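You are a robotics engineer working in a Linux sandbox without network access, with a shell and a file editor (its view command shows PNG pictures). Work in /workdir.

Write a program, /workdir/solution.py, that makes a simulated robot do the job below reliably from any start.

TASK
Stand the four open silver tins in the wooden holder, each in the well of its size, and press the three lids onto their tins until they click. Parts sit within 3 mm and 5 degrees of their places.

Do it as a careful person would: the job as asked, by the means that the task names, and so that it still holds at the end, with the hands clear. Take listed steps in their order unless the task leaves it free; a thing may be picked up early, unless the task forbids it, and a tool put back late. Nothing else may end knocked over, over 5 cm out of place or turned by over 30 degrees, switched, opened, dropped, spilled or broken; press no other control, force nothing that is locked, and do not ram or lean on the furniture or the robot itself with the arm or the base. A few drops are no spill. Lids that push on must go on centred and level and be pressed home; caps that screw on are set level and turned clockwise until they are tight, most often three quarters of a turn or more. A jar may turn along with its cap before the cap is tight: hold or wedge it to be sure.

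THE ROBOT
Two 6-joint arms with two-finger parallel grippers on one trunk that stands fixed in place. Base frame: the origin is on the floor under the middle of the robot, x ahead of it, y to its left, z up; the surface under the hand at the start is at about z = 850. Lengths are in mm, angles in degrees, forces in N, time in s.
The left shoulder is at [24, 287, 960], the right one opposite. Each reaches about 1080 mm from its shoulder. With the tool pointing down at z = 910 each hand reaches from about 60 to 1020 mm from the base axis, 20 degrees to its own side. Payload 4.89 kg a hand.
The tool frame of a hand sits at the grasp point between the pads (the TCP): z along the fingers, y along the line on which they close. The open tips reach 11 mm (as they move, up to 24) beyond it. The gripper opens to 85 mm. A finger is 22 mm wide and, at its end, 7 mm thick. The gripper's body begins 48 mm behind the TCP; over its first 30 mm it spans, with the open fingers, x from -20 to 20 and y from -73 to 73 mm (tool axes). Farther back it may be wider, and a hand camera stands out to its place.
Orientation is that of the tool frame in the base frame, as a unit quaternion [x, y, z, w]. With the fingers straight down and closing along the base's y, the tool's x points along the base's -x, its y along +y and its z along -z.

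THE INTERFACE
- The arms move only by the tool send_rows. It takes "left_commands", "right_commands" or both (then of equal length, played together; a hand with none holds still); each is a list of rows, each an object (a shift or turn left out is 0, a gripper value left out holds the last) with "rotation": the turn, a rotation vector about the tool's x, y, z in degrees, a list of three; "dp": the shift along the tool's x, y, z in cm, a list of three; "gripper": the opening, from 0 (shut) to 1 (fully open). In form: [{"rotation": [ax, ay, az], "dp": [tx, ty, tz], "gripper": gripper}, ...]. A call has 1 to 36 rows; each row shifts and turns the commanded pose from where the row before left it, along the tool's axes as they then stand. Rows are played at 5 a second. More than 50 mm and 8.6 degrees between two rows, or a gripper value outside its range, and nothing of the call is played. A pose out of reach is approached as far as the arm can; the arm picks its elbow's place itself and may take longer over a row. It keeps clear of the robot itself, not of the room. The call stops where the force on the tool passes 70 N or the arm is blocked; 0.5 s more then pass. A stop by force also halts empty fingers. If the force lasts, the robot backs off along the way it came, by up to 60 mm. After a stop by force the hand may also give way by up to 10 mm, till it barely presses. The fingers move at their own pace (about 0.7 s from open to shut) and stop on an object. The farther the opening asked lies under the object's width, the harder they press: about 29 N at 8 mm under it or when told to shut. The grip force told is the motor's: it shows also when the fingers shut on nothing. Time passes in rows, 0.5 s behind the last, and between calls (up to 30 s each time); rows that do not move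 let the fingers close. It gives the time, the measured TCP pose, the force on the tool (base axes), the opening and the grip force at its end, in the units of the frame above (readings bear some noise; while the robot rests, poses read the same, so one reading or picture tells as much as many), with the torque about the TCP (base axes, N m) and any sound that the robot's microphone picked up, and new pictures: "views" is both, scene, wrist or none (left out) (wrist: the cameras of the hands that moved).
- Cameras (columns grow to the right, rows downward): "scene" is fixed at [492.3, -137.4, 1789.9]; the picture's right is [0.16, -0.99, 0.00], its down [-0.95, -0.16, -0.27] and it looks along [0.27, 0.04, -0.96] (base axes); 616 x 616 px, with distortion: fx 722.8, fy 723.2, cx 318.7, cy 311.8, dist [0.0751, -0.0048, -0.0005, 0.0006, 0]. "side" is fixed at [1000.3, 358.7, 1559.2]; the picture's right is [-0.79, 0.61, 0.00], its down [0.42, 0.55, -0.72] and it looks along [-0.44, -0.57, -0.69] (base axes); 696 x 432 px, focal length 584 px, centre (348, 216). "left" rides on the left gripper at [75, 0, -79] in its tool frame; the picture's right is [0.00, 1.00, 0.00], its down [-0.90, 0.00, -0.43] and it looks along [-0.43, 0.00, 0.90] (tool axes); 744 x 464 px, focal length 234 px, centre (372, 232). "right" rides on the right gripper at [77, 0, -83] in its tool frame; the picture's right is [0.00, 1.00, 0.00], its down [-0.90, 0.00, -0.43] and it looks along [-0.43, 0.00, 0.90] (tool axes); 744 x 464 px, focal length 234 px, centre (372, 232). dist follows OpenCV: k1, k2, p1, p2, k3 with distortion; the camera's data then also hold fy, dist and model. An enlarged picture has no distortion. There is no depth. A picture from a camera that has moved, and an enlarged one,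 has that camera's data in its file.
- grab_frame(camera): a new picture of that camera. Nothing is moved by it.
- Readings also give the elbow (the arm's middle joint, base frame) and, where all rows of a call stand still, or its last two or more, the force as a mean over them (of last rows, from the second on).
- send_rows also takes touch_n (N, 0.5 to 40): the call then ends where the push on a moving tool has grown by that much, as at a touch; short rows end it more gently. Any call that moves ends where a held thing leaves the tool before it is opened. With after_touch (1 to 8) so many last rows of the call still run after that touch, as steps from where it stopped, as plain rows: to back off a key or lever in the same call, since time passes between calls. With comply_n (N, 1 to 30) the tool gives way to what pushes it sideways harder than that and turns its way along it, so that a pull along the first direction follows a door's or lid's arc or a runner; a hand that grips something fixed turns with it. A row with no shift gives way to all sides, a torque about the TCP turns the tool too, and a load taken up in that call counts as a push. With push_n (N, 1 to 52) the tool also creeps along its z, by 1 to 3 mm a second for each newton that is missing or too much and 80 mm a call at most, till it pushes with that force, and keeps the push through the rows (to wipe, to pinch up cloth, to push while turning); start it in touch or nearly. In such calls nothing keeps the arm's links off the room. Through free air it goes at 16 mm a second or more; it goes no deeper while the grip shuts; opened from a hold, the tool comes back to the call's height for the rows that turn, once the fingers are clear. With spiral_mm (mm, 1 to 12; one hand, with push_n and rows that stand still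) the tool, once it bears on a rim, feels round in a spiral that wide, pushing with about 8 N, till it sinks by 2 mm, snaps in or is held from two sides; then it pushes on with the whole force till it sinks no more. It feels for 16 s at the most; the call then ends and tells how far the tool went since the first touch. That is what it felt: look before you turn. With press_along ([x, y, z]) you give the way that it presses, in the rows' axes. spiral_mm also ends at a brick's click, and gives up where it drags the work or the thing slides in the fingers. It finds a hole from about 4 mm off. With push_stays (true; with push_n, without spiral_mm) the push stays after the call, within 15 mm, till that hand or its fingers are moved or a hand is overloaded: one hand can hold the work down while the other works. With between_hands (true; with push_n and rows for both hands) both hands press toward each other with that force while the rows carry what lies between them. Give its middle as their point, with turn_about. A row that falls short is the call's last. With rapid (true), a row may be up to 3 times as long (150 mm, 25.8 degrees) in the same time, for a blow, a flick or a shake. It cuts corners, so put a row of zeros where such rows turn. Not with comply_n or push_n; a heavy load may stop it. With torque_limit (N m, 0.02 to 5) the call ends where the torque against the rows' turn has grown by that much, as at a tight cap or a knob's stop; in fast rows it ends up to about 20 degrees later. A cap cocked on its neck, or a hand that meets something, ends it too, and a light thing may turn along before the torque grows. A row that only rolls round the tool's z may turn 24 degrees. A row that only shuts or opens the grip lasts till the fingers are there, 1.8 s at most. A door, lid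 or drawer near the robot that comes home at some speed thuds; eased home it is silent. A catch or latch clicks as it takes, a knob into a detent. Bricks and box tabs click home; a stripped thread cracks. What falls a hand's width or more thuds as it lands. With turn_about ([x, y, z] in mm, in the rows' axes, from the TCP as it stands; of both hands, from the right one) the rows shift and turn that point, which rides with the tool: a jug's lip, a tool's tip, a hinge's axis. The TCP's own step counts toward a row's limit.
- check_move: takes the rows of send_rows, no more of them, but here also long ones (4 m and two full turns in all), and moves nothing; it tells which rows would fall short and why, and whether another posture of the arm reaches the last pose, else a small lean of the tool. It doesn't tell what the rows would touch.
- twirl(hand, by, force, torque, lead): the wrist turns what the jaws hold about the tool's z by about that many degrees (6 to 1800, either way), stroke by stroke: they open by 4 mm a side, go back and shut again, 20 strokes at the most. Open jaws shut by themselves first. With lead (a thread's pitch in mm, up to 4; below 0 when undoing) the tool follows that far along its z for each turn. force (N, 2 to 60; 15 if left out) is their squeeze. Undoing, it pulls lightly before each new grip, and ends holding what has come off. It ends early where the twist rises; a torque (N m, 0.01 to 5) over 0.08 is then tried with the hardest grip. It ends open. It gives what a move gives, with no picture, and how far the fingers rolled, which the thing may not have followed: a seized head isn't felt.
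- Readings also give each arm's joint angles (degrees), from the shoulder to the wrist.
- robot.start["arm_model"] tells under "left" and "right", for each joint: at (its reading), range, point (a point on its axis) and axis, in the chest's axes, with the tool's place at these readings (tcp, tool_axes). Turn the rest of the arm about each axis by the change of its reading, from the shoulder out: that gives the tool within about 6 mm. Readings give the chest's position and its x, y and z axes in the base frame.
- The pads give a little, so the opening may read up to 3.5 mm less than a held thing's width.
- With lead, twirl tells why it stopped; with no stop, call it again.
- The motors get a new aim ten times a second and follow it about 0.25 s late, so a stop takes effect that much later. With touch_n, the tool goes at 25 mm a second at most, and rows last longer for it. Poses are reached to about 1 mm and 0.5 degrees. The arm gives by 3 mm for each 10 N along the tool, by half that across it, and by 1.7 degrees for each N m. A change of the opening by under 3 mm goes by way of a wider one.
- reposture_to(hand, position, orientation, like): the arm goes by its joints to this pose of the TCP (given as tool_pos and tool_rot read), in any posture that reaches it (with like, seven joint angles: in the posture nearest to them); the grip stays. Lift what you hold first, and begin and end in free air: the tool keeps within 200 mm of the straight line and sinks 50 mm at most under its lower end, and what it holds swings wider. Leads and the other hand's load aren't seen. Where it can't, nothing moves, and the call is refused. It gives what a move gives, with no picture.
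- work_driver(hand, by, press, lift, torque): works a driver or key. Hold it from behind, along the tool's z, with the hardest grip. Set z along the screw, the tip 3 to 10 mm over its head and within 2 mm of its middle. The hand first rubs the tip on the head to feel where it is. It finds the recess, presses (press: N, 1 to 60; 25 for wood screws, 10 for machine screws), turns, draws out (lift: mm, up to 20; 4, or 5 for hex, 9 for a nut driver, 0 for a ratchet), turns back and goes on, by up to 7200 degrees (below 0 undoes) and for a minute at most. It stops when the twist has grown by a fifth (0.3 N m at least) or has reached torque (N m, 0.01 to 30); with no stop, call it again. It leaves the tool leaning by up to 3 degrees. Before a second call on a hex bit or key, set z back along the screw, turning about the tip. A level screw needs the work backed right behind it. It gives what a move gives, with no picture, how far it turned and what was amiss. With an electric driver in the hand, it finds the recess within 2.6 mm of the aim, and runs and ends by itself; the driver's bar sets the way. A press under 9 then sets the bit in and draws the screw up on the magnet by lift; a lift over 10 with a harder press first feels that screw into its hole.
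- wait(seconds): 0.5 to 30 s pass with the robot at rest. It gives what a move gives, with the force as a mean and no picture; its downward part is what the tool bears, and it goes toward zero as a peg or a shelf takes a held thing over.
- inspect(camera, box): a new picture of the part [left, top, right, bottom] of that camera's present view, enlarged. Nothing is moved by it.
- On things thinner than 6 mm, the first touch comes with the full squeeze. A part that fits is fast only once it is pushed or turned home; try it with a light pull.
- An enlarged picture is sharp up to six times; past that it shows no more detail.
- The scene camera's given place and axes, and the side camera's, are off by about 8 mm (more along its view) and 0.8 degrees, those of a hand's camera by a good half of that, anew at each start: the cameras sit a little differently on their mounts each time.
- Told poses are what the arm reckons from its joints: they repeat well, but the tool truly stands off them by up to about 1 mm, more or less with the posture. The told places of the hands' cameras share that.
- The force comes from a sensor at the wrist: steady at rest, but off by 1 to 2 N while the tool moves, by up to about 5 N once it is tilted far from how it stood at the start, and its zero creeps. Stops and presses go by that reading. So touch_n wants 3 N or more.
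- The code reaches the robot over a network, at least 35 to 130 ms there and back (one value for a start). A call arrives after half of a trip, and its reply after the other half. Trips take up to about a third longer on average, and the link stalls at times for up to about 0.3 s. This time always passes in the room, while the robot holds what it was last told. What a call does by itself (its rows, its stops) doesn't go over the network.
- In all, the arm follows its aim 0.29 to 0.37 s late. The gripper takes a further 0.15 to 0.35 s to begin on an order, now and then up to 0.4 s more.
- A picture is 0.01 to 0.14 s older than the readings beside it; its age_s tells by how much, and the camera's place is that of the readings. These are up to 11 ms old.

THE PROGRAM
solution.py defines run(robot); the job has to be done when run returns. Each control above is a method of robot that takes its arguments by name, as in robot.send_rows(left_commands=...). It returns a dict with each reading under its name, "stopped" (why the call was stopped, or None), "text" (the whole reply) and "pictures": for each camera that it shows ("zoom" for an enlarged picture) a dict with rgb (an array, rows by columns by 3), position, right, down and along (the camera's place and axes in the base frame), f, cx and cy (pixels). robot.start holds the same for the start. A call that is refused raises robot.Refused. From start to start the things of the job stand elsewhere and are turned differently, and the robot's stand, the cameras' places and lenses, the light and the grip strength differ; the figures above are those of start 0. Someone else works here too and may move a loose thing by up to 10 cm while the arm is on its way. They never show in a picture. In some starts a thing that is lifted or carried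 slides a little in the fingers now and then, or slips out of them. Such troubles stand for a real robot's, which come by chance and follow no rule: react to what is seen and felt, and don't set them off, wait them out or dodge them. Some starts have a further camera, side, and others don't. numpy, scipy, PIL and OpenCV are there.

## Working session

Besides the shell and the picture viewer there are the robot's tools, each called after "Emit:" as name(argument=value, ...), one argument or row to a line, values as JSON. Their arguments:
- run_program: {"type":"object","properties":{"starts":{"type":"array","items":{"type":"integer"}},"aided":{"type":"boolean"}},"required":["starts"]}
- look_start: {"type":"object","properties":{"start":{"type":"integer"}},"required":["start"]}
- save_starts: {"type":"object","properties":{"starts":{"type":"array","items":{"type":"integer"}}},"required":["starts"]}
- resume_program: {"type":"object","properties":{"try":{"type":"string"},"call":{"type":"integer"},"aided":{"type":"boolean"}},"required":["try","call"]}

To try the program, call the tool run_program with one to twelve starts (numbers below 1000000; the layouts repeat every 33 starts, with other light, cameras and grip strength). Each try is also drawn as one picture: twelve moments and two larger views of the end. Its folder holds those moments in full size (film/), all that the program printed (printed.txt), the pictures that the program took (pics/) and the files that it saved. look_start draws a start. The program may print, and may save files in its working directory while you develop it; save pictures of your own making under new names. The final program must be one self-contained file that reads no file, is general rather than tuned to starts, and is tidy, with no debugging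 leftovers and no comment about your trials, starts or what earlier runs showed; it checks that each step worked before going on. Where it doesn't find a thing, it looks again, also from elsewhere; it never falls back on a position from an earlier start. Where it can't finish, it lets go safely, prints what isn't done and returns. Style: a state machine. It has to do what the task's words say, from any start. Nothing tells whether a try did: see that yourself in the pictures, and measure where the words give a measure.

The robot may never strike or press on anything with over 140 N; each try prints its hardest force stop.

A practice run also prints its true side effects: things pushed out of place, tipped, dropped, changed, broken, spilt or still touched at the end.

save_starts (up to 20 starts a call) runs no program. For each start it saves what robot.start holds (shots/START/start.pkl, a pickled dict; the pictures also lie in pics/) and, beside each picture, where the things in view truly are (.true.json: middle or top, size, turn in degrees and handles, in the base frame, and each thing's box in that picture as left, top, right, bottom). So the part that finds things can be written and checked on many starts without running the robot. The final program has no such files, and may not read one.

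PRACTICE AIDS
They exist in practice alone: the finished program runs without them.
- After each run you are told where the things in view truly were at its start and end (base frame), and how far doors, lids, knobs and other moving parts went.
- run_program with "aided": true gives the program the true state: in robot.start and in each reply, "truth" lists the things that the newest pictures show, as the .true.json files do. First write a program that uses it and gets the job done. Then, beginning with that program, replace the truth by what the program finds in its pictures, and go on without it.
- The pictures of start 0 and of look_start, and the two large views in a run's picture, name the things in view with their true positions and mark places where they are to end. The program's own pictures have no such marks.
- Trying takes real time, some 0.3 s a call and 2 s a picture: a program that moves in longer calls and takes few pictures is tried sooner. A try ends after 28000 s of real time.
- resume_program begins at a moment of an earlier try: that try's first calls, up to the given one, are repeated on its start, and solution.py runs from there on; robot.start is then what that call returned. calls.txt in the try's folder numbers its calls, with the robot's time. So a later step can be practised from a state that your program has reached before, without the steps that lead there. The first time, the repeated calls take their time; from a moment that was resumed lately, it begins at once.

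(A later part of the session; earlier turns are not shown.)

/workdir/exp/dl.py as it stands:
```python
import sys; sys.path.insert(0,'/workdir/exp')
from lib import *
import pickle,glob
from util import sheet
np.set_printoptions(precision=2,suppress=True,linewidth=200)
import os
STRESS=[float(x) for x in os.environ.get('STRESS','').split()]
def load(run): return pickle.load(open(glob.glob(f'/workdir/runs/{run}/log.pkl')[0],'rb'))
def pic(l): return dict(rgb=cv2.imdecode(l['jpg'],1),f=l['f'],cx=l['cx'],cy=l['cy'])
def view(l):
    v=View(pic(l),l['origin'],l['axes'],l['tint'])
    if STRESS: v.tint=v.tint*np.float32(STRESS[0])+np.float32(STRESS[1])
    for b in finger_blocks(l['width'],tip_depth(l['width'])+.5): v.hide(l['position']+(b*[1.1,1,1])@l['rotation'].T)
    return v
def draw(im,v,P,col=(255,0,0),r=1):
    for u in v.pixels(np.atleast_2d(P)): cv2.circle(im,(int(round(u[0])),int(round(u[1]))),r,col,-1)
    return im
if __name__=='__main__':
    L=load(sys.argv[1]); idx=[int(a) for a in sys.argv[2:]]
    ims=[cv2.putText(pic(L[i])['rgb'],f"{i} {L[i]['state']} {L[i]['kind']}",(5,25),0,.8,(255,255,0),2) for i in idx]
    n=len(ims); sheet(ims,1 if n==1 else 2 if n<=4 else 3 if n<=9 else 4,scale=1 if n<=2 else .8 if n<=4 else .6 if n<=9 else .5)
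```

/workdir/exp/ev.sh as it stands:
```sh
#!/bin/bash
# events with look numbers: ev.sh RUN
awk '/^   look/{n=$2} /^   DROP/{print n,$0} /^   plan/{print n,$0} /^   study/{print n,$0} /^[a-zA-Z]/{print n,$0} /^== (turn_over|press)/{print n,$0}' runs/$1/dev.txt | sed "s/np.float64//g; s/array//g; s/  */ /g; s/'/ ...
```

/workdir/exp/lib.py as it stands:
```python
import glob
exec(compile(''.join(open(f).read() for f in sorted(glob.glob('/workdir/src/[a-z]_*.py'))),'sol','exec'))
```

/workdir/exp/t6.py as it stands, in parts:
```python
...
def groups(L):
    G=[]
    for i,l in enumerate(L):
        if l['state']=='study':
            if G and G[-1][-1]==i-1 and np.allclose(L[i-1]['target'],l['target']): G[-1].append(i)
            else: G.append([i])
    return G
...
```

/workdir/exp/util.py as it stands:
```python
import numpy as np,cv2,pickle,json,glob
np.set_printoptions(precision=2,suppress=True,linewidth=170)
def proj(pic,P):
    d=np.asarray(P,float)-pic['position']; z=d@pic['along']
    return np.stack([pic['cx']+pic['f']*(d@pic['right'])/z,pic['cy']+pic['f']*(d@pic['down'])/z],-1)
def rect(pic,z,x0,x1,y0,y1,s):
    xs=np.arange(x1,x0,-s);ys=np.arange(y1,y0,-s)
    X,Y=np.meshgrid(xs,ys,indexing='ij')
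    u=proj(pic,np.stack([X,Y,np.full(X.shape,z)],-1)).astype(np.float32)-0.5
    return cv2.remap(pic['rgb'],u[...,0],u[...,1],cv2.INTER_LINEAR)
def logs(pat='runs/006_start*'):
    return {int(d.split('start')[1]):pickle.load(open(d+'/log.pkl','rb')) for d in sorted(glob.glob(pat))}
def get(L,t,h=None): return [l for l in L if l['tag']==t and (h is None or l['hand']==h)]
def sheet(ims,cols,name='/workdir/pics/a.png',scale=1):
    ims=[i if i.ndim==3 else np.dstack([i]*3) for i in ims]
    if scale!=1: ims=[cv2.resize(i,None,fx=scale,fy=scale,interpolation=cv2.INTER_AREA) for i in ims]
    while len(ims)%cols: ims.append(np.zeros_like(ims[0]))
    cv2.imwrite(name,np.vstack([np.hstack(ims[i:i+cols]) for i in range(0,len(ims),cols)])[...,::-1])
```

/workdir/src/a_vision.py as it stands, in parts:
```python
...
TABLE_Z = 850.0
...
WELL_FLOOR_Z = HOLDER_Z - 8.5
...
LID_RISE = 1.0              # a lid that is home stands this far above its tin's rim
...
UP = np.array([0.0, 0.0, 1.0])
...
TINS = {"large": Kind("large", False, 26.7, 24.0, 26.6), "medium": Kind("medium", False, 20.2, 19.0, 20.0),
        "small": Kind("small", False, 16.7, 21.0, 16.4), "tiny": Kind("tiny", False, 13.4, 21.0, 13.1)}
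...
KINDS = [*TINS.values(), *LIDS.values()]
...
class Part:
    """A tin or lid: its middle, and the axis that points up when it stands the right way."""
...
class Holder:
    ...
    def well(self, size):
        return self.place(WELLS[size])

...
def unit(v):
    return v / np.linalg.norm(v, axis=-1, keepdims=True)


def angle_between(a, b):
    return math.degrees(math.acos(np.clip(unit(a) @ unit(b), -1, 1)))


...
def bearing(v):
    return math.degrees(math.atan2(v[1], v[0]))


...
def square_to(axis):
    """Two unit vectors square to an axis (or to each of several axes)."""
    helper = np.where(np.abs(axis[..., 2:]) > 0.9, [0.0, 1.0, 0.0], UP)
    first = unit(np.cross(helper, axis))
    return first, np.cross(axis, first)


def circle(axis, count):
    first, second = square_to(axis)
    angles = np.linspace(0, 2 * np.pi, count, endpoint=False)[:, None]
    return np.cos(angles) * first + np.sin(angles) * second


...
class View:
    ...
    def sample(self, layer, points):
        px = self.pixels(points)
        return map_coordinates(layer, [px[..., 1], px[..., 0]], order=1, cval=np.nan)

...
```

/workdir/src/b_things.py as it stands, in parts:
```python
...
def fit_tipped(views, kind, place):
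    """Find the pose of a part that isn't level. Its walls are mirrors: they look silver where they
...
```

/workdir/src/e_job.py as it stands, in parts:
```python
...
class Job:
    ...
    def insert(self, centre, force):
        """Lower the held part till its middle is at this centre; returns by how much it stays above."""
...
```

```bash
cd /workdir && python3 exp/dl.py 021_start3 69 70 93 94 95 98 99 100 116 117 118 167 && cp pics/a.png pics/b.png; exp/ev.sh 021_start5 | awk '/DROP small lid/{c=1} c' | head -24; echo; exp/ev.sh 021_start4 | awk '/DROP large lid/{c=1} c' | head -24;  echo; exp/ev.sh 021_start10 | awk '/DROP large lid/{c=1} c' | head -40; echo;  exp/ev.sh 021_start2 | awk '/DROP medium/{c=1} c' | head -12
```

```text
96 DROP small lid [838.1 10.4 960.5]
133 study [848.6 20.9 893.5] (small lid, [843.7, 11.6, 878.1], 13, -102, 0.19)
133 plan [843.7 11.6 878.1] tilt 13 brg -102 (left, [842.4, 5.2, 899.7], -102, 4, [561.2, -0.7, 877.5], -30, 17, TO_TABLE, 34.1)
133 pick (small lid): the fingers hold something 32 mm wide
140 study [834.3 10.9 900.3] (small lid, [842.4, 12.7, 880.7], 13, -13, 0.12)
140 plan [842.4 12.7 880.7] tilt 13 brg -13 (left, [848.7, 11.3, 902.3], -13, 4, [561.1, -0.6, 877.5], -30, 17, TO_TABLE, 0.7)
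140 pick (small lid): the fingers hold something 18 mm wide
144 plan [739.2 -54.5 855. ] tilt 0 brg 0 (left, [739.2, -54.5, 875.9], -30, 0, [840.4, 80.9, 901.4], -60, 0, TO_GOAL, 6.2)
146 DROP tiny lid [841.2 81.2 950.6]
153 study [838.8 4.6 896.5] (tiny lid, [842.5, 6.6, 888.4], 30, -80, 0.13)
153 plan [842.5 6.6 888.4] tilt 30 brg -80 (right, [844.8, -6.2, 907.3], 100, 16, [558.7, -0.8, 877.9], 30, -14, TO_TABLE, 2.7)
153 pick (tiny lid): the fingers hold something 0 mm wide
160 study [838.7 4.5 893.7] (tiny lid, [841.2, 6.3, 885.8], 57, -175, 0.18)
160 plan [841.2 6.3 885.8] tilt 57 brg -175 (right, [823.1, 4.7, 901. ], 5, 31, [562.3, 1.3, 878.6], 30, -26, TO_TABLE, 3.5)
160 pick (tiny lid): the fingers hold something 22 mm wide
167 study [838. 8. 894.8] (tiny lid, [841.9, 8.6, 887.4], 36, 29, 0.19)
197 search (small lid): it cant be found
201 plan [ 669.7 -143.9 855. ] tilt 180 brg -180 (right, [ 682.1, -143.9, 875.8], 0, -50, [570.7, 6.2, 875.8], 30, -50, TO_OTHER_HAND, 10.1)
202 == turn_over tiny lid t=1056.4 n=599
205 plan [559.8 1.1 855. ] tilt 0 brg 0 (left, [559.8, 1.1, 875.9], -30, 0, [840.4, 79.9, 901.4], -10, 0, TO_GOAL, 5.9)
210 == press tiny lid t=1134.9 n=644
215 study [838.8 8.8 893.7] (small lid, [843.3, 7.6, 883.4], 40, -6, 0.24)
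215 plan [843.3 7.6 883.4] tilt 40 brg -6 (left, [836.4, 8.3, 899. ], -6, 24, [566.5, -3.8, 883.7], -30, -26, TO_TABLE, 42.3)
215 pick (small lid): the fingers hold something 22 mm wide

68 DROP large lid [913. 59.2 956.6]
105 study [1061.7 -472.5 873.7] (large lid, [1077.4, -466.7, 868.3], 27, -151, 0.3)
105 plan [1077.4 -466.7 868.3] tilt 27 brg -151 None
105 pick (large lid): no hand can get at it
110 study [1055.8 -472.9 880.5] (large lid, [1065.5, -465.9, 875.9], 65, -174, 0.26)
110 plan [1065.5 -465.9 875.9] tilt 65 brg -174 (right, [1049.9, -467.5, 889.1], 6, 27, [564.6, 2.6, 874.8], 30, -38, TO_TABLE, 50.0)
110 pick (large lid): the fingers hold something 15 mm wide
114 plan [760.5 66.6 855. ] tilt 0 brg 0 (left, [760.5, 66.6, 875.1], -20, 0, [838.9, 60.8, 900.6], -10, 0, TO_GOAL, 6.3)
116 DROP small lid [838.9 60.6 956.2]
123 study [793.1 58.7 871.5] (small lid, [791.3, 59.4, 865.5], 54, -179, 0.05)
123 plan [791.3 59.4 865.5] tilt 54 brg -179 (left, [777.6, 59.2, 884.6], 1, 16, [566.3, -3.7, 877.4], -30, -38, TO_TABLE, 5.4)
125 plan [561. -0.5 855. ] tilt 0 brg 0 (left, [561. , -0.5, 875.1], -30, 0, [839.1, 58.9, 900.6], 0, 0, TO_GOAL, 6.6)
130 == press small lid t=661.4 n=385
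132 plan [716. 5.6 855. ] tilt 0 brg 0 (left, [716. , 5.6, 875.9], -20, 0, [838.8, 130.9, 901.4], -60, 0, TO_GOAL, 6.0)
134 DROP tiny lid [838.6 131.1 959.8]
138 plan [739.3 89.1 855. ] tilt 180 brg -180 (left, [737.2, 76.9, 875.8], -100, -50, [570.7, -6.2, 875.8], -30, -50, TO_OTHER_HAND, 11.1)
139 == turn_over tiny lid t=712.0 n=416
140 set_down (tiny lid): it slipped out of the fingers
144 plan [559.2 -18.6 855. ] tilt 0 brg 0 (left, [559.2, -18.6, 875.9], -30, 0, [838.8, 132.3, 901.4], -10, 0, TO_GOAL, 5.9)
149 == press tiny lid t=792.7 n=460
177 search (large lid): it cant be found
209 search (large lid): it cant be found
213 Not in place: large lid.

67 DROP large lid [913.2 7. 957.6]
118 study [784.8 469.9 883.6] None
124 search (large lid): it cant be found
128 plan [728.7 5.2 855. ] tilt 0 brg 0 (left, [730.7, 3.5, 875.8], -40, 4, [838.4, 7.8, 901.3], -100, 4, TO_GOAL, 7.9)
130 DROP small lid [825.9 7.3 950.7]
137 study [802.7 -1.6 872.4] (small lid, [794.2, -0.3, 866.5], 58, 179, 0.18)
137 plan [794.2 -0.3 866.5] tilt 58 brg 179 (left, [777.5, 0. , 882.3], -1, 26, [564. , -2.3, 877.6], -30, -32, TO_TABLE, 8.1)
139 plan [561.1 -0.3 855. ] tilt 0 brg 0 (left, [563.3, -1.6, 875.8], -30, 4, [838.6, 6.3, 901.3], -100, 4, TO_GOAL, 7.6)
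143 cap (small lid): it doesnt go onto its tin
151 plan [739.2 -54.8 855. ] tilt 0 brg 0 (left, [739.2, -54.8, 875.9], -30, 0, [ 534. , -114. , 875.9], -40, 0, TO_TABLE, 35.1)
154 plan [ 533.6 -114.3 855. ] tilt 0 brg 0 (left, [ 535.2, -115.6, 877.6], -40, 10, [838.8, 82.4, 903.1], 110, 10, TO_GOAL, 60.9)
156 DROP tiny lid [823.5 74.7 958.9]
160 plan [741.9 55.3 855. ] tilt 180 brg -180 (left, [739.7, 43.1, 875.8], -100, -50, [ 546.4, -114. , 875.8], 0, -50, TO_OTHER_HAND, 11.6)
161 == turn_over tiny lid t=823.4 n=470
164 plan [560.8 -0.3 855. ] tilt 0 brg 0 (left, [563. , -1.5, 875.8], -30, 4, [838.1, 7.1, 901.3], -110, 4, TO_GOAL, 7.7)
168 cap (small lid): it doesnt go onto its tin
176 plan [559.9 0.2 855. ] tilt 0 brg 0 (right, [559.3, -0.1, 875.6], 30, 2, [838.8, 8. , 901.1], 60, 2, TO_GOAL, 6.8)
181 == press small lid t=991.4 n=561
183 plan [ 533.2 -114.8 855. ] tilt 0 brg 0 (left, [ 533.2, -114.8, 875.9], -40, 0, [839.3, 80.6, 901.4], -70, 0, TO_GOAL, 18.2)
187 cap (tiny lid): it doesnt go onto its tin
195 plan [557.2 -0.4 855. ] tilt 0 brg 0 (left, [557.2, -0.4, 875.9], -30, 0, [839.2, 80.4, 901.4], -70, 0, TO_GOAL, 16.9)
199 cap (tiny lid): it doesnt go onto its tin
207 plan [559.5 -0.1 855. ] tilt 0 brg 0 (left, [561.7, -1.4, 876.6], -30, 4, [838.8, 73.3, 902.1], -70, 4, TO_GOAL, 17.5)
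212 verify (tiny lid): the tiny lid isnt where it was expected
227 study [857.1 39.9 887.3] (large lid, [859.9, 39.1, 880.3], 11, -55, 0.28)
227 plan [859.9 39.1 880.3] tilt 11 brg -55 (left, [859.9, 38.9, 898.2], -80, 6, [560.1, -0.1, 872.9], -30, 6, TO_TABLE, 50.5)
228 pick (large lid): the large lid isnt where it was expected
235 study [857.7 39.7 886.5] (large lid, [861. , 39.3, 879.4], 11, -67, 0.29)
235 plan [861. 39.3 879.4] tilt 11 brg -67 (left, [861. , 39.1, 897.3], -80, 6, [560.1, -0.1, 872.9], -30, 6, TO_TABLE, 50.6)
236 pick (large lid): the large lid isnt where it was expected
264 search (tiny lid): it cant be found
269 study [1062.4 -524.3 873.4] None
274 study [859. 40.8 884.7] (large lid, [861. , 40.4, 879.9], 12, -70, 0.32)
274 plan [861. 40.4 879.9] tilt 12 brg -70 (left, [861.5, 37.6, 897.5], -80, 4, [562.4, -1.4, 872.6], -30, 4, TO_TABLE, 52.4)
303 search (tiny tin): it cant be found
337 search (tiny tin): it cant be found
341 Not in place: tiny tin, large lid, tiny lid.

29 DROP medium tin [807.3 100.2 951.5]
46 study [807.5 55.6 890.3] None
70 search (medium tin): it cant be found
74 plan [ 818.2 -133.5 872.5] tilt 0 brg 0 (right, [ 818.2, -133.5, 896. ], 10, 0, [739.8, 58.8, 897.5], 30, 0, TO_GOAL, 0.1)
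76 DROP small tin [739.9 58.8 955.6]
80 plan [752.6 26. 882.5] tilt 0 brg 0 (right, [752.6, 26. , 906. ], 20, 0, [738.3, 60.2, 897.5], 20, 0, TO_GOAL, 0.2)
87 plan [ 660.6 -204. 872.5] tilt 0 brg 0 (right, [ 660.6, -204. , 896.6], 10, 0, [739.6, 129.6, 898.1], 30, 0, TO_GOAL, 0.0)
89 DROP tiny tin [707.2 -10. 955.7]
93 plan [ 674.5 -147.8 872.5] tilt 0 brg 0 (right, [ 674.5, -147.8, 896.6], 10, 0, [740. , 129.1, 898.1], 30, 0, TO_GOAL, 0.1)
105 study [807.1 55.5 891.1] None
137 search (medium tin): it cant be found
141 plan [653.4 147.9 855. ] tilt 0 brg 0 (left, [653.4, 147.9, 871.8], -40, 0, [811.9, 58.2, 900.3], 30, 0, TO_GOAL, 1.8)
```

View /workdir/pics/b.png

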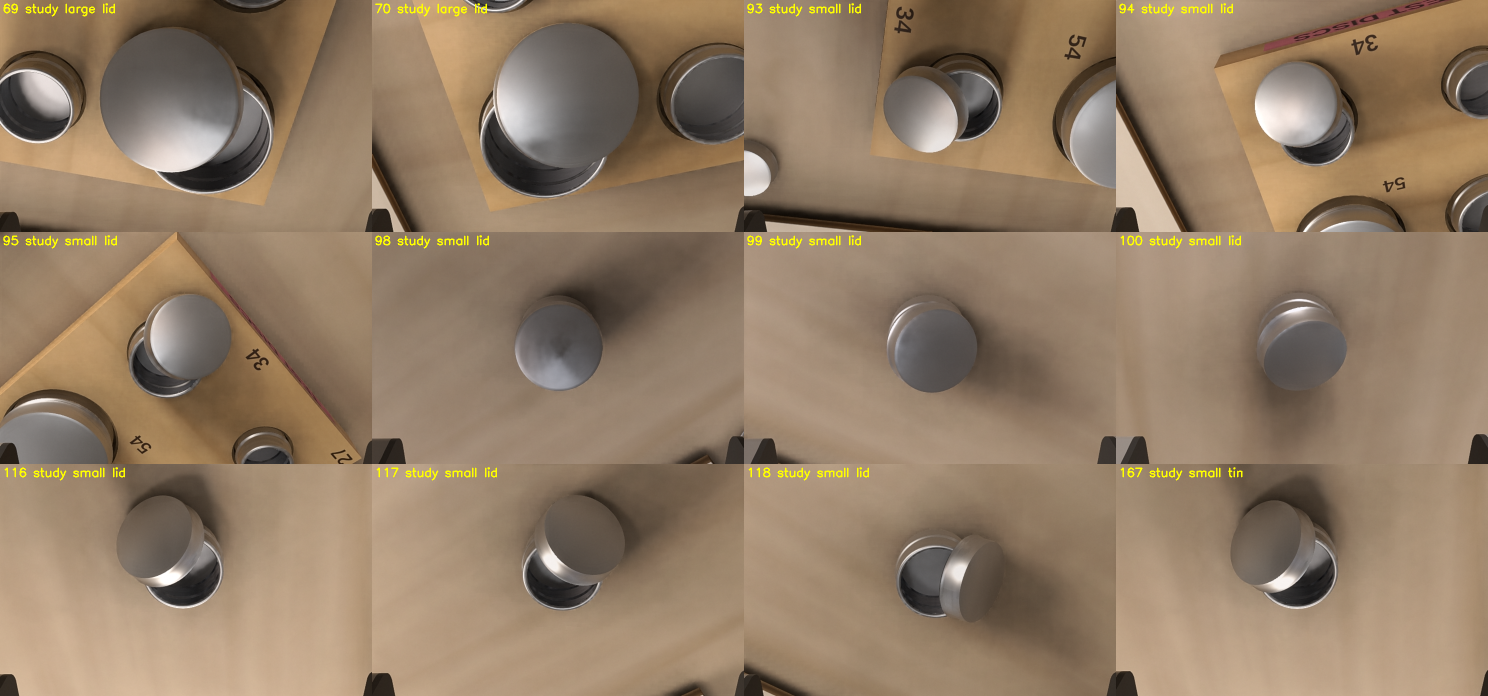

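```bash
cd /workdir && cat > /tmp/m.py <<'E'
import sys; sys.path.insert(0,'exp')
from dl import *
ims=[]
for a in sys.argv[1:]:
    r,idx=a.split(':'); L=load(r)
    for i in map(int,idx.split(',')):
        ims.append(cv2.putText(pic(L[i])['rgb'],f"{r[1:3]}s{r[9:]} {i} {L[i]['state']} {L[i]['kind']}",(5,25),0,.9,(255,255,0),2))
n=len(ims); sheet(ims,1 if n==1 else 2 if n<=4 else 3 if n<=9 else 4,scale=1 if n<=2 else .8 if n<=4 else .6 if n<=9 else .5)
E
cp /tmp/m.py exp/m.py; python3 exp/m.py 021_start4:69,70,104 021_start10:68,226,227,212 021_start2:30,45,46 021_start5:97,132,133,152 021_start6:70 021_start14:100
```

```text
(no output)
```

View /workdir/pics/a.png

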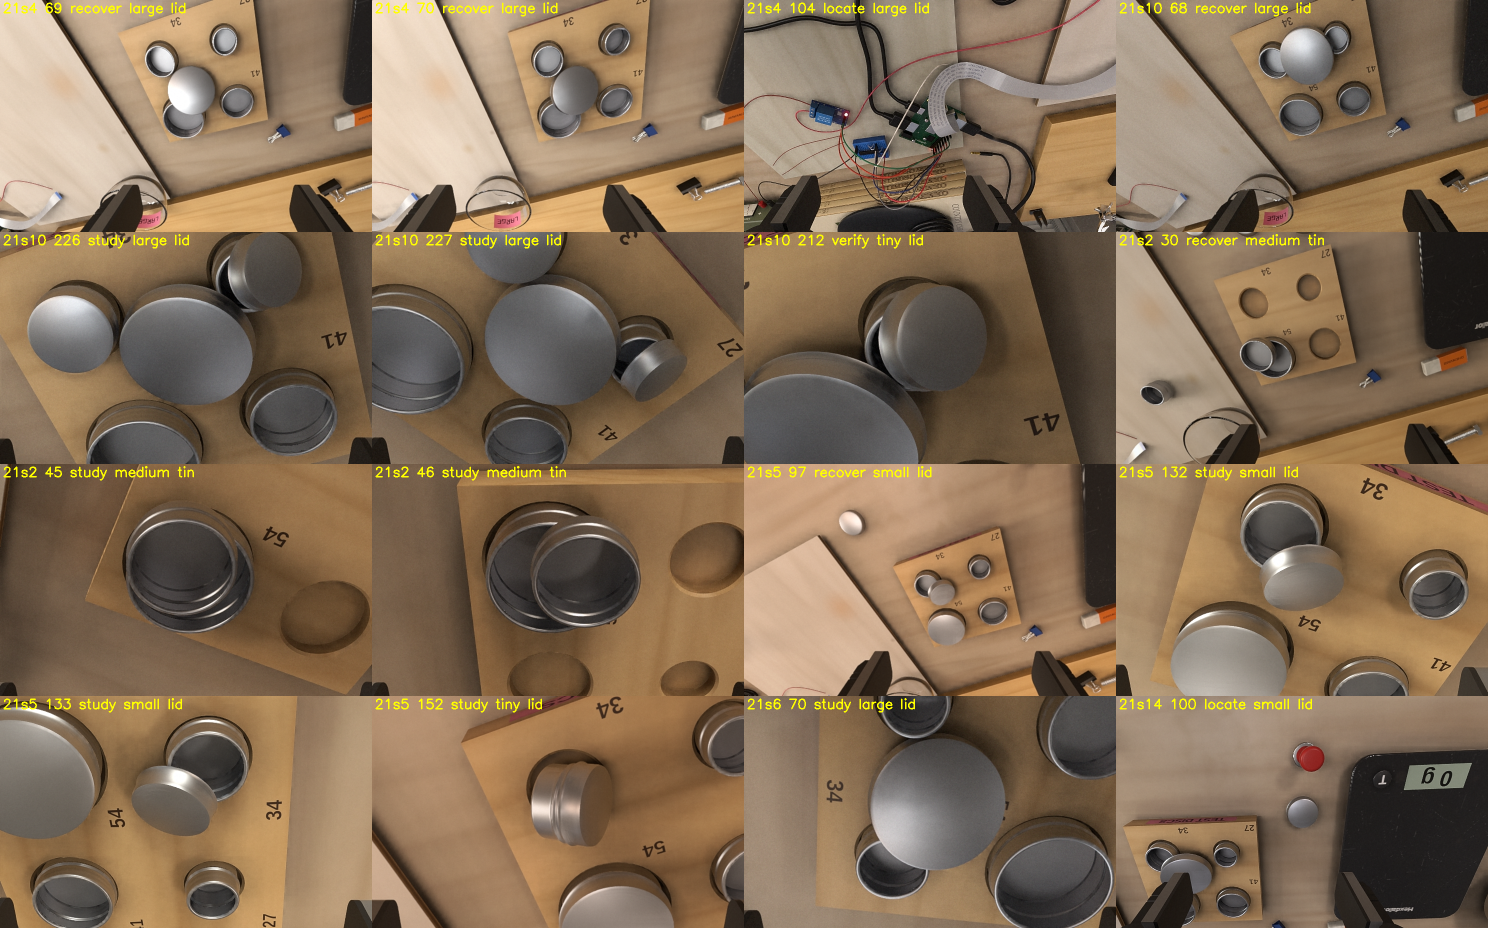

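```bash
cd /workdir && cat > exp/studies.py <<'E'
import sys,re; sys.path.insert(0,'exp')
import warnings; warnings.filterwarnings('ignore')
from dl import *
K={str(k):k for k in KINDS}
def history(run):
    """for each look: holder and the set of placed kinds"""
    H=None; done=set(); out={}; state=kind=None; failed=False
    for l in open(f'/workdir/runs/{run}/dev.txt'):
        if l.startswith('=='):
            if state=='verify' and not failed and 'tin' in kind or state=='press' and not failed: done=done|{kind}
            m=re.match(r'== (\w+) (.*) t=',l); state,kind=m.groups(); failed=False
        elif l.startswith('   holder') and 'None' not in l:
            n=[float(x) for x in re.findall(r'-?\d+\.?\d*',l.replace('float64',''))]; H=Holder(np.array(n[:3]),n[3])
        elif l.startswith('   look'): out[int(l.split()[1])]=(H,done)
        elif l[0].isalpha() and not l.startswith('SHORT'): failed=True
    return out
def placed(H,done):
    P=[]
    for k in map(K.get,done):
        top=WELL_FLOOR_Z+TINS[k.size].height+(LID_RISE if k.is_lid else 0); P.append(Part(k,np.array([*H.well(k.size)[:2],top-k.height/2])))
    return P
if __name__=='__main__':
    import os; out=[]
    for r in [os.path.basename(p) for a in sys.argv[1:] for p in sorted(glob.glob('runs/'+a))]:
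        L=load(r); h=history(r); i=0; prev=[]
        while i<len(L):
            j=i
            while j<len(L) and L[j]['state']=='study': j+=1
            if j>i:
                if not any(np.linalg.norm(L[i]['target']-p)<5 and k==L[i]['kind'] for p,k in prev):
                    out.append(dict(run=r,i=i,kind=L[i]['kind'],looks=L[i:j],scan=L[i-2:i],H=h[i][0],done=h[i][1])); prev.append((L[i]['target'],L[i]['kind']))
                i=j
            else: i+=1
    out=[{**x,'H':(x['H'].centre,x['H'].yaw)} for x in out]
    pickle.dump(out,open('/tmp/studies.pkl','wb'))
    for n,x in enumerate(out): print(n,x['run'],x['i'],x['kind'],len(x['looks']),x['looks'][0]['target'].round(),(x['looks'][0]['target']-x['H'][0]).round()[:2],len(x['done']))
E
python3 exp/studies.py '021_*' '020_*' '016_*' '017_*' '013_*'
```

```text
0 021_start10 16 large tin 3 [ 916. -131.  906.] [  40. -178.] 0
1 021_start10 116 large lid 3 [785. 470. 884.] [-90. 424.] 4
2 021_start10 135 small lid 3 [803.  -2. 872.] [-72. -47.] 4
3 021_start10 225 large lid 3 [857.  40. 887.] [-17.   4.] 5
4 021_start10 269 large lid 1 [1062. -524.  873.] [ 188. -562.] 5
5 021_start14 29 medium tin 3 [829.  41. 886.] [   4. -103.] 1
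6 021_start14 87 large lid 3 [811. 130. 885.] [-14. -16.] 4
7 021_start14 107 small lid 3 [752. 122. 869.] [-73. -23.] 4
8 021_start2 44 medium tin 3 [807.  56. 890.] [ 32. -39.] 1
9 021_start2 271 large tin 3 [799.  46. 906.] [ 22. -47.] 5
10 021_start2 276 large tin 3 [627. 263. 868.] [-150.  171.] 5
11 021_start3 16 large tin 3 [802.  35. 878.] [  26. -111.] 0
12 021_start3 69 large lid 3 [799. 117. 884.] [ 24. -29.] 4
13 021_start3 93 small lid 3 [726. 105. 890.] [-49. -40.] 5
14 021_start3 98 small lid 3 [528.  -4. 870.] [-247. -149.] 5
15 021_start3 116 small lid 3 [530. -10. 871.] [-245. -154.] 6
16 021_start3 167 small tin 3 [532. -10. 869.] [-243. -156.] 6
17 021_start3 201 small tin 3 [528. -12. 875.] [-246. -159.] 6
18 021_start4 105 large lid 1 [1062. -473.  874.] [ 187. -569.] 4
19 021_start4 110 large lid 1 [1056. -473.  880.] [ 181. -570.] 4
20 021_start4 121 small lid 3 [793.  59. 872.] [-82. -36.] 4
21 021_start5 83 large lid 3 [902.  19. 883.] [ 27. -28.] 4
22 021_start5 131 small lid 3 [849.  21. 893.] [-26. -23.] 5
23 021_start5 138 small lid 3 [834.  11. 900.] [-43. -35.] 5
24 021_start5 151 tiny lid 3 [839.   5. 897.] [-38. -42.] 5
25 021_start5 165 small lid 3 [838.   8. 895.] [-39. -36.] 5
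26 021_start5 222 small tin 3 [839.  10. 895.] [-38. -36.] 6
27 021_start6 70 large lid 3 [850.  41. 886.] [-24.  -5.] 4
28 021_start6 90 small lid 3 [837.  -0. 887.] [-38. -44.] 4
29 021_start6 126 large lid 3 [799. 503. 873.] [-75. 456.] 5
30 021_start6 133 large lid 3 [795. 472. 874.] [-79. 426.] 5
31 021_start6 138 large lid 3 [803. 502. 863.] [-71. 455.] 5
32 021_start6 145 large lid 1 [1060. -523.  876.] [ 186. -570.] 5
33 021_start6 150 large lid 3 [784. 474. 876.] [-90. 427.] 5
34 016_start0 36 tiny tin 3 [ 715. -320.  874.] [-160. -315.] 3
35 016_start0 47 tiny tin 3 [683.   6. 871.] [-193.   11.] 3
36 016_start0 52 tiny tin 3 [557.   1. 868.] [-319.    6.] 3
37 016_start12 24 small tin 3 [ 927. -220.  882.] [  52. -217.] 2
38 016_start12 34 tiny tin 3 [ 712. -326.  867.] [-163. -321.] 3
39 016_start17 36 tiny tin 3 [ 674. -143.  869.] [-151. -338.] 3
40 016_start26 36 tiny tin 3 [ 670. -251.  868.] [-156. -295.] 3
41 016_start42 38 tiny tin 3 [ 723. -259.  867.] [-150. -304.] 3
42 016_start9 37 tiny tin 3 [ 723. -260.  869.] [-152. -303.] 3
43 017_start110 31 tiny tin 3 [ 672. -279.  867.] [-152. -323.] 3
44 017_start118 42 tiny tin 3 [668. -66. 868.] [-157. -262.] 3
45 017_start99 36 tiny tin 3 [ 718. -321.  871.] [-157. -318.] 3
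46 013_start12 34 small tin 3 [ 928. -220.  880.] [  53. -217.] 2
47 013_start12 46 tiny tin 3 [ 712. -326.  866.] [-164. -322.] 3
48 013_start12 78 tiny lid 3 [790. -47. 868.] [-85. -41.] 6
49 013_start19 34 tiny tin 3 [669. -66. 866.] [-157. -263.] 3
50 013_start42 34 small tin 3 [ 723. -260.  868.] [-150. -304.] 1
51 013_start42 48 tiny tin 3 [ 722. -260.  870.] [-151. -305.] 2
52 013_start50 31 tiny tin 3 [ 672. -145.  869.] [-154. -342.] 3
```

```bash
cd /workdir && cat > exp/t40.py <<'E'
from studies import *
import time
S=pickle.load(open('/tmp/studies.pkl','rb'))
def depth_inside(part,points):
    off=points-part.centre; along=off@part.axis; radial=np.linalg.norm(off-along[...,None]*part.axis,axis=-1)
    return np.minimum(part.kind.radius-radial,part.kind.height/2-np.abs(along))
def fit_face(views,kind,place,others,n0=20000,seed=1):
    angles=np.linspace(0,2*np.pi,28,endpoint=False)[:,None]
    def score(tops,axes,gap):
        a,b=square_to(axes); ring=np.cos(angles)*a[:,None]+np.sin(angles)*b[:,None]
        total=0
        for v in views:
            inner,outer=(tops[:,None]+ring*(kind.face_radius+s*gap) for s in(-1,1))
            ti,to=v.sample(v.tint,inner),v.sample(v.tint,outer)
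            step=np.abs(v.sample(v.light,inner)-v.sample(v.light,outer))+2*np.maximum(0,ti-to)
            total=total+np.nan_to_num(np.tanh(step/(.12+.1*gap))*np.clip((ti-.05)/.12,0,1)).mean(1)
        body=(tops-axes*kind.height/2)[:,None]+ring*kind.radius*.9
        clash=sum(np.clip(depth_inside(o,body),0,3).mean(1) for o in others)+np.clip(TABLE_Z-body[...,2],0,3).mean(1)
        return total/len(views)-.5*clash
    r=np.random.default_rng(seed)
    tops=place+r.uniform(-1,1,(n0,3))*[24,24,16]+[0,0,2]; axes=unit(UP+r.normal(0,.45,(n0,3))*[1,1,0])
    for gap in (3,2.5,2,1.6,1.3,1.,.8,.7,.7):
        sc=score(tops,axes,gap); best=np.argsort(-sc)[:int(40*gap*gap)].repeat(10)
        tops=tops[best]+r.normal(0,.45*gap,(len(best),3)); axes=unit(axes[best]+r.normal(0,.5*gap/kind.radius,(len(best),3)))
    sc=score(tops,axes,.7); k=sc.argmax()
    return tops[k],axes[k],sc[k]
if __name__=='__main__':
    ims=[]
    for n in map(int,sys.argv[1:]):
        x=S[n]; V=[view(l) for l in x['looks']]; kind=K[x['kind']]; t=time.time()
        P=placed(Holder(*x['H']),x['done']-{x['kind']})
        top,axis,sc=fit_face(V,kind,x['looks'][0]['target'],P); top2,axis2,sc2=fit_face(V,kind,x['looks'][0]['target'],P,seed=2)
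        print(n,x['kind'],top.round(1),round(angle_between(axis,UP)),round(bearing(axis)),round(sc,2),'| again',round(np.linalg.norm(top-top2),1),round(angle_between(axis,axis2)),round(sc2,2),round(time.time()-t,1))
        k=len(V)-1; im=draw(pic(x['looks'][k])['rgb'],V[k],top+circle(axis,40)*kind.face_radius,r=2)
        ims.append(cv2.putText(im[:,100:644].copy(),f"{n} {x['kind']} {sc:.2f}",(5,30),0,1.1,(255,255,0),2))
    sheet(ims,6,scale=.45)
E
python3 exp/t40.py 2 3 5 6 7 8 9 12 13 14 15 20 21 22 23 24 27 28 48 0 1 18 29 30
```

```text
2 small lid [793.8   0.2 869. ] 31 178 0.4 | again 0.4 1 0.39 2.1
3 large lid [860.8  38.4 886.5] 13 -55 1.0 | again 0.2 1 1.0 2.1
5 medium tin [830.   39.9 873.9] 53 -81 0.46 | again 0.1 1 0.45 1.7
6 large lid [812.  135.2 886.6] 13 51 1.0 | again 0.4 1 1.0 2.0
7 small lid [743.2 123.7 870.3] 28 -175 0.47 | again 0.1 2 0.47 2.0
8 medium tin [797.   48.5 904.6] 1 -13 1.0 | again 0.1 1 1.0 1.7
9 large tin [812.2  56.4 885.3] 2 -55 0.86 | again 0.5 3 0.85 2.0
12 large lid [789.8 123.5 890.8] 24 144 0.95 | again 0.2 1 0.95 2.1
13 small lid [721.8 103.3 887.2] 28 -167 1.0 | again 0.4 0 1.0 2.0
14 small lid [526.9  -2.9 875.2] 19 142 0.96 | again 0.2 1 0.96 2.0
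15 small lid [530.1  -6.  868.9] 12 12 0.63 | again 3.5 34 0.63 2.2
20 small lid [787.7  59.2 868.8] 45 -180 0.75 | again 0.8 0 0.75 2.0
21 large lid [892.9  28.  890.2] 22 133 0.96 | again 0.2 0 0.96 2.0
22 small lid [855.8  24.2 886.8] 27 47 0.83 | again 0.1 1 0.83 2.1
23 small lid [847.2  27.7 886.2] 28 74 0.88 | again 0.2 1 0.88 2.1
24 tiny lid [842.    5.8 890.7] 1 -138 0.54 | again 0.1 3 0.54 2.0
27 large lid [853.8  43.8 886. ] 16 66 0.99 | again 0.3 0 0.99 2.0
28 small lid [835.7  -4.  887.5] 30 -101 1.0 | again 0.5 1 1.0 2.0
48 tiny lid [790.1 -46.6 867.9] 61 179 0.98 | again 0.7 2 0.98 2.1
0 large tin [ 916.7 -130.9  906.8] 3 5 0.99 | again 0.6 3 0.99 1.7
1 large lid [787.8 483.6 880.9] 40 -42 0.52 | again 0.6 0 0.51 2.0
18 large lid [1071.6 -468.1  881. ] 15 -127 0.73 | again 1.2 1 0.75 0.9
29 large lid [790.1 486.7 872.5] 25 1 0.51 | again 0.3 1 0.51 2.1
30 large lid [791.5 487.3 871.3] 26 1 0.49 | again 0.9 1 0.49 2.1
```

View /workdir/pics/a.png

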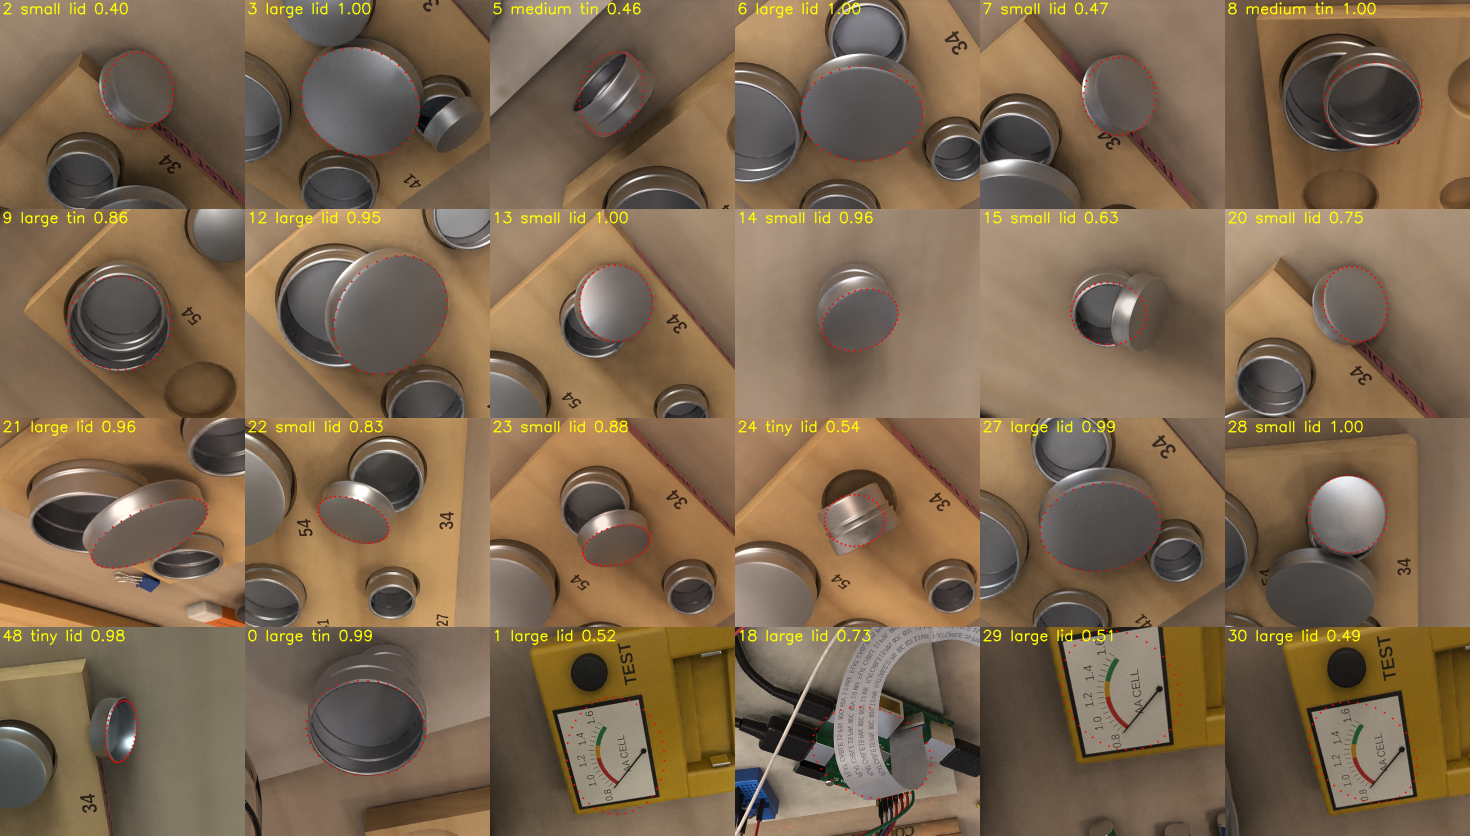

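```bash
cd /workdir && cat > exp/t41.py <<'E'
from t40 import *
from multiprocessing import Pool
cv2.setNumThreads(1)
def opn(views,top,axis,kind):
    insets, least_step = (np.linspace(2.5, 6, 8), 0.047) if kind.is_lid else (np.linspace(4, 12, 17), 0.064)
    points = top + circle(axis, 48)[:, None] * (kind.face_radius - insets)[None, :, None]
    p = np.concatenate([view.sample(view.light, points) for view in views]); smooth = np.vander(insets, 2)
    return math.log(np.nanpercentile(np.ptp(p - p @ smooth @ np.linalg.pinv(smooth), axis=1),70)/least_step)/.18
def one(n):
    x=S[n]; V=[view(l) for l in x['looks']]; kind=K[x['kind']]; place=x['looks'][0]['target']
    P=placed(Holder(*x['H']),x['done']-{x['kind']})
    top,axis,sc=fit_face(V,kind,place,P); s=fit_tipped(V,kind,place)
    t2,a2,sc2=fit_face([view(l) for l in x['scan']],kind,place,P)
    return f"{n} {x['kind']} face {sc:.2f} {(top-axis*kind.height/2).round()} t{angle_between(axis,UP):.0f} b{bearing(axis):.0f} open {opn(V,top,axis,kind):.1f} | stereo {sc2:.2f} d{np.linalg.norm(top-t2):.0f} | silh {s.misfit:.2f} {s.centre.round()} t{s.tilt:.0f} b{bearing(s.axis):.0f}"
print('\n'.join(Pool().map(one,range(len(S)),1)).replace('  ',' ').replace('. ',' ').replace('.]',']'))
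E
time python3 exp/t41.py
```

```text
0 large tin face 0.99 [ 916 -131 895] t3 b5 open 8.5 | stereo 0.93 d4 | silh -0.04 [ 916 -130 894] t177 b62
1 large lid face 0.52 [785 486 877] t40 b-42 open 9.2 | stereo 0.46 d4 | silh 0.41 [792 483 875] t39 b14
2 small lid face 0.40 [796  0 865] t31 b178 open 0.9 | stereo 0.43 d5 | silh 0.18 [794 -0 866] t58 b179
3 large lid face 1.00 [860 39 882] t13 b-55 open -3.4 | stereo 1.00 d2 | silh 0.28 [860 39 880] t11 b-55
4 large lid face 0.75 [1081 -520 869] t19 b-138 open 4.8 | stereo 0.70 d5 | silh 0.38 [1065 -516 877] t66 b-177
5 medium tin face 0.46 [829 47 868] t53 b-81 open 6.6 | stereo 0.44 d3 | silh 0.10 [831 41 870] t95 b89
6 large lid face 1.00 [811 134 882] t13 b51 open -6.0 | stereo 0.98 d1 | silh 0.31 [813 131 874] t17 b136
7 small lid face 0.47 [746 124 866] t28 b-175 open 0.7 | stereo 0.48 d2 | silh 0.11 [744 123 866] t59 b180
8 medium tin face 1.00 [797 49 895] t1 b-13 open 9.0 | stereo 0.98 d0 | silh 0.38 [815 61 879] t170 b24
9 large tin face 0.86 [812 57 873] t2 b-55 open 12.6 | stereo 0.83 d7 | silh 0.07 [805 54 887] t158 b120
10 large tin face 0.91 [629 265 860] t21 b-154 open 5.4 | stereo 0.98 d1 | silh 0.23 [628 265 860] t177 b1
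11 large tin face 0.97 [802 32 870] t23 b89 open 7.4 | stereo 0.96 d1 | silh 0.05 [802 32 867] t163 b-83
12 large lid face 0.95 [791 122 886] t24 b144 open -8.4 | stereo 0.91 d1 | silh 0.21 [811 110 874] t18 b142
13 small lid face 1.00 [724 104 883] t28 b-167 open -8.7 | stereo 0.98 d1 | silh 0.23 [734 107 877] t13 b-117
14 small lid face 0.96 [528 -4 871] t19 b142 open -7.4 | stereo 0.85 d1 | silh 0.14 [529 -6 866] t35 b93
15 small lid face 0.63 [529 -6 864] t12 b12 open 7.8 | stereo 0.74 d5 | silh 0.10 [530 -7 863] t150 b126
16 small tin face 0.71 [529 -6 860] t7 b-15 open 10.2 | stereo 0.80 d4 | silh 0.12 [529 -6 861] t167 b145
17 small tin face 0.74 [529 -9 860] t5 b-41 open 10.0 | stereo 0.77 d6 | silh 0.06 [528 -9 862] t13 b-41
18 large lid face 0.73 [1072 -467 876] t15 b-127 open 3.5 | stereo 0.73 d29 | silh 0.30 [1077 -467 868] t27 b-151
19 large lid face 0.77 [1077 -468 872] t16 b-128 open 3.3 | stereo 0.72 d6 | silh 0.26 [1065 -466 876] t65 b-174
20 small lid face 0.75 [791 59 865] t45 b-180 open -6.6 | stereo 0.79 d1 | silh 0.05 [791 59 865] t54 b-179
21 large lid face 0.96 [894 27 886] t22 b133 open -7.4 | stereo 0.98 d2 | silh 0.27 [905 14 880] t18 b127
22 small lid face 0.83 [854 23 882] t27 b47 open -5.2 | stereo 0.79 d1 | silh 0.19 [844 12 878] t13 b-102
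23 small lid face 0.88 [847 25 882] t28 b74 open -6.1 | stereo 0.87 d3 | silh 0.12 [842 13 881] t13 b-13
24 tiny lid face 0.54 [842  6 886] t1 b-138 open 1.7 | stereo 0.63 d7 | silh 0.13 [843  7 888] t30 b-80
25 small lid face 0.37 [843 -1 896] t44 b82 open 4.0 | stereo 0.41 d7 | silh 0.27 [842  8 886] t39 b21
26 small tin face 0.55 [840 15 879] t45 b-72 open 12.9 | stereo 0.54 d2 | silh 0.08 [843  5 882] t109 b86
27 large lid face 0.99 [853 43 881] t16 b66 open -3.1 | stereo 0.95 d1 | silh 0.30 [857 39 871] t22 b149
28 small lid face 1.00 [836 -2 883] t30 b-101 open -8.2 | stereo 0.99 d2 | silh 0.33 [838  1 879] t17 b-126
29 large lid face 0.51 [788 487 868] t25 b1 open 5.1 | stereo 0.44 d1 | silh 0.33 [791 487 870] t41 b15
30 large lid face 0.49 [789 487 867] t26 b1 open -2.8 | stereo 0.48 d12 | silh 0.36 [792 487 868] t39 b10
31 large lid face 0.52 [788 487 868] t25 b-0 open 5.3 | stereo 0.44 d6 | silh 0.41 [792 487 870] t41 b14
32 large lid face 0.72 [1065 -535 866] t15 b28 open 8.1 | stereo 0.74 d16 | silh 0.29 [1072 -517 869] t38 b170
33 large lid face 0.51 [790 488 867] t25 b3 open -3.8 | stereo 0.44 d9 | silh 0.33 [792 487 868] t37 b13
34 tiny tin face 0.95 [ 722 -320 867] t48 b179 open 6.1 | stereo 0.95 d1 | silh 0.05 [ 722 -320 866] t40 b178
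35 tiny tin face 0.58 [680 12 862] t40 b-59 open 10.1 | stereo 0.65 d1 | silh -0.03 [684  6 863] t80 b-13
36 tiny tin face 0.63 [556  9 862] t42 b-83 open 10.6 | stereo 0.69 d4 | silh -0.02 [556  1 863] t80 b-33
37 small tin face 0.96 [ 926 -220 871] t9 b4 open 7.3 | stereo 0.95 d1 | silh 0.01 [ 927 -220 870] t4 b-43
38 tiny tin face 0.73 [ 717 -322 859] t32 b-142 open 10.0 | stereo 0.79 d4 | silh 0.08 [ 713 -325 863] t92 b-180
39 tiny tin face 0.58 [ 680 -145 859] t40 b147 open 11.4 | stereo 0.67 d11 | silh 0.10 [ 675 -142 862] t90 b-180
40 tiny tin face 0.73 [ 675 -248 860] t31 b-158 open 10.2 | stereo 0.79 d3 | silh 0.05 [ 671 -251 862] t90 b180
41 tiny tin face 0.70 [ 729 -257 855] t24 b-167 open 10.0 | stereo 0.73 d4 | silh 0.21 [ 725 -259 861] t90 b-175
42 tiny tin face 0.70 [ 730 -255 858] t36 b-138 open 10.4 | stereo 0.75 d9 | silh 0.09 [ 726 -259 862] t91 b-175
43 tiny tin face 0.72 [ 679 -275 858] t35 b-141 open 10.3 | stereo 0.76 d6 | silh 0.07 [ 674 -279 862] t89 b-178
44 tiny tin face 0.69 [675 -66 856] t31 b173 open 12.3 | stereo 0.78 d11 | silh 0.02 [669 -66 863] t89 b-179
45 tiny tin face 0.98 [ 722 -321 866] t41 b-178 open 7.1 | stereo 0.97 d1 | silh 0.06 [ 722 -321 865] t38 b-178
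46 small tin face 0.96 [ 926 -220 872] t10 b-7 open 7.7 | stereo 0.95 d1 | silh 0.03 [ 927 -219 870] t7 b-9
47 tiny tin face 0.72 [ 716 -323 857] t27 b-145 open 10.9 | stereo 0.79 d2 | silh 0.09 [ 713 -325 863] t91 b179
48 tiny lid face 0.98 [794 -47 865] t61 b179 open 0.8 | stereo 0.97 d2 | silh 0.22 [791 -47 864] t87 b-180
49 tiny tin face 0.62 [673 -59 861] t52 b-125 open 11.4 | stereo 0.78 d7 | silh 0.08 [669 -66 863] t91 b179
50 small tin face 0.48 [ 732 -256 863] t56 b172 open 9.8 | stereo 0.53 d3 | silh 0.43 [ 730 -258 866] t130 b-153
51 tiny tin face 0.70 [ 729 -255 857] t29 b-152 open 10.0 | stereo 0.74 d2 | silh 0.18 [ 725 -259 862] t92 b-177
52 tiny tin face 0.63 [ 678 -138 859] t38 b-142 open 10.3 | stereo 0.73 d8 | silh 0.17 [ 674 -144 862] t89 b-176
real	0m57.656s
user	1m46.817s
sys	0m5.020s
```

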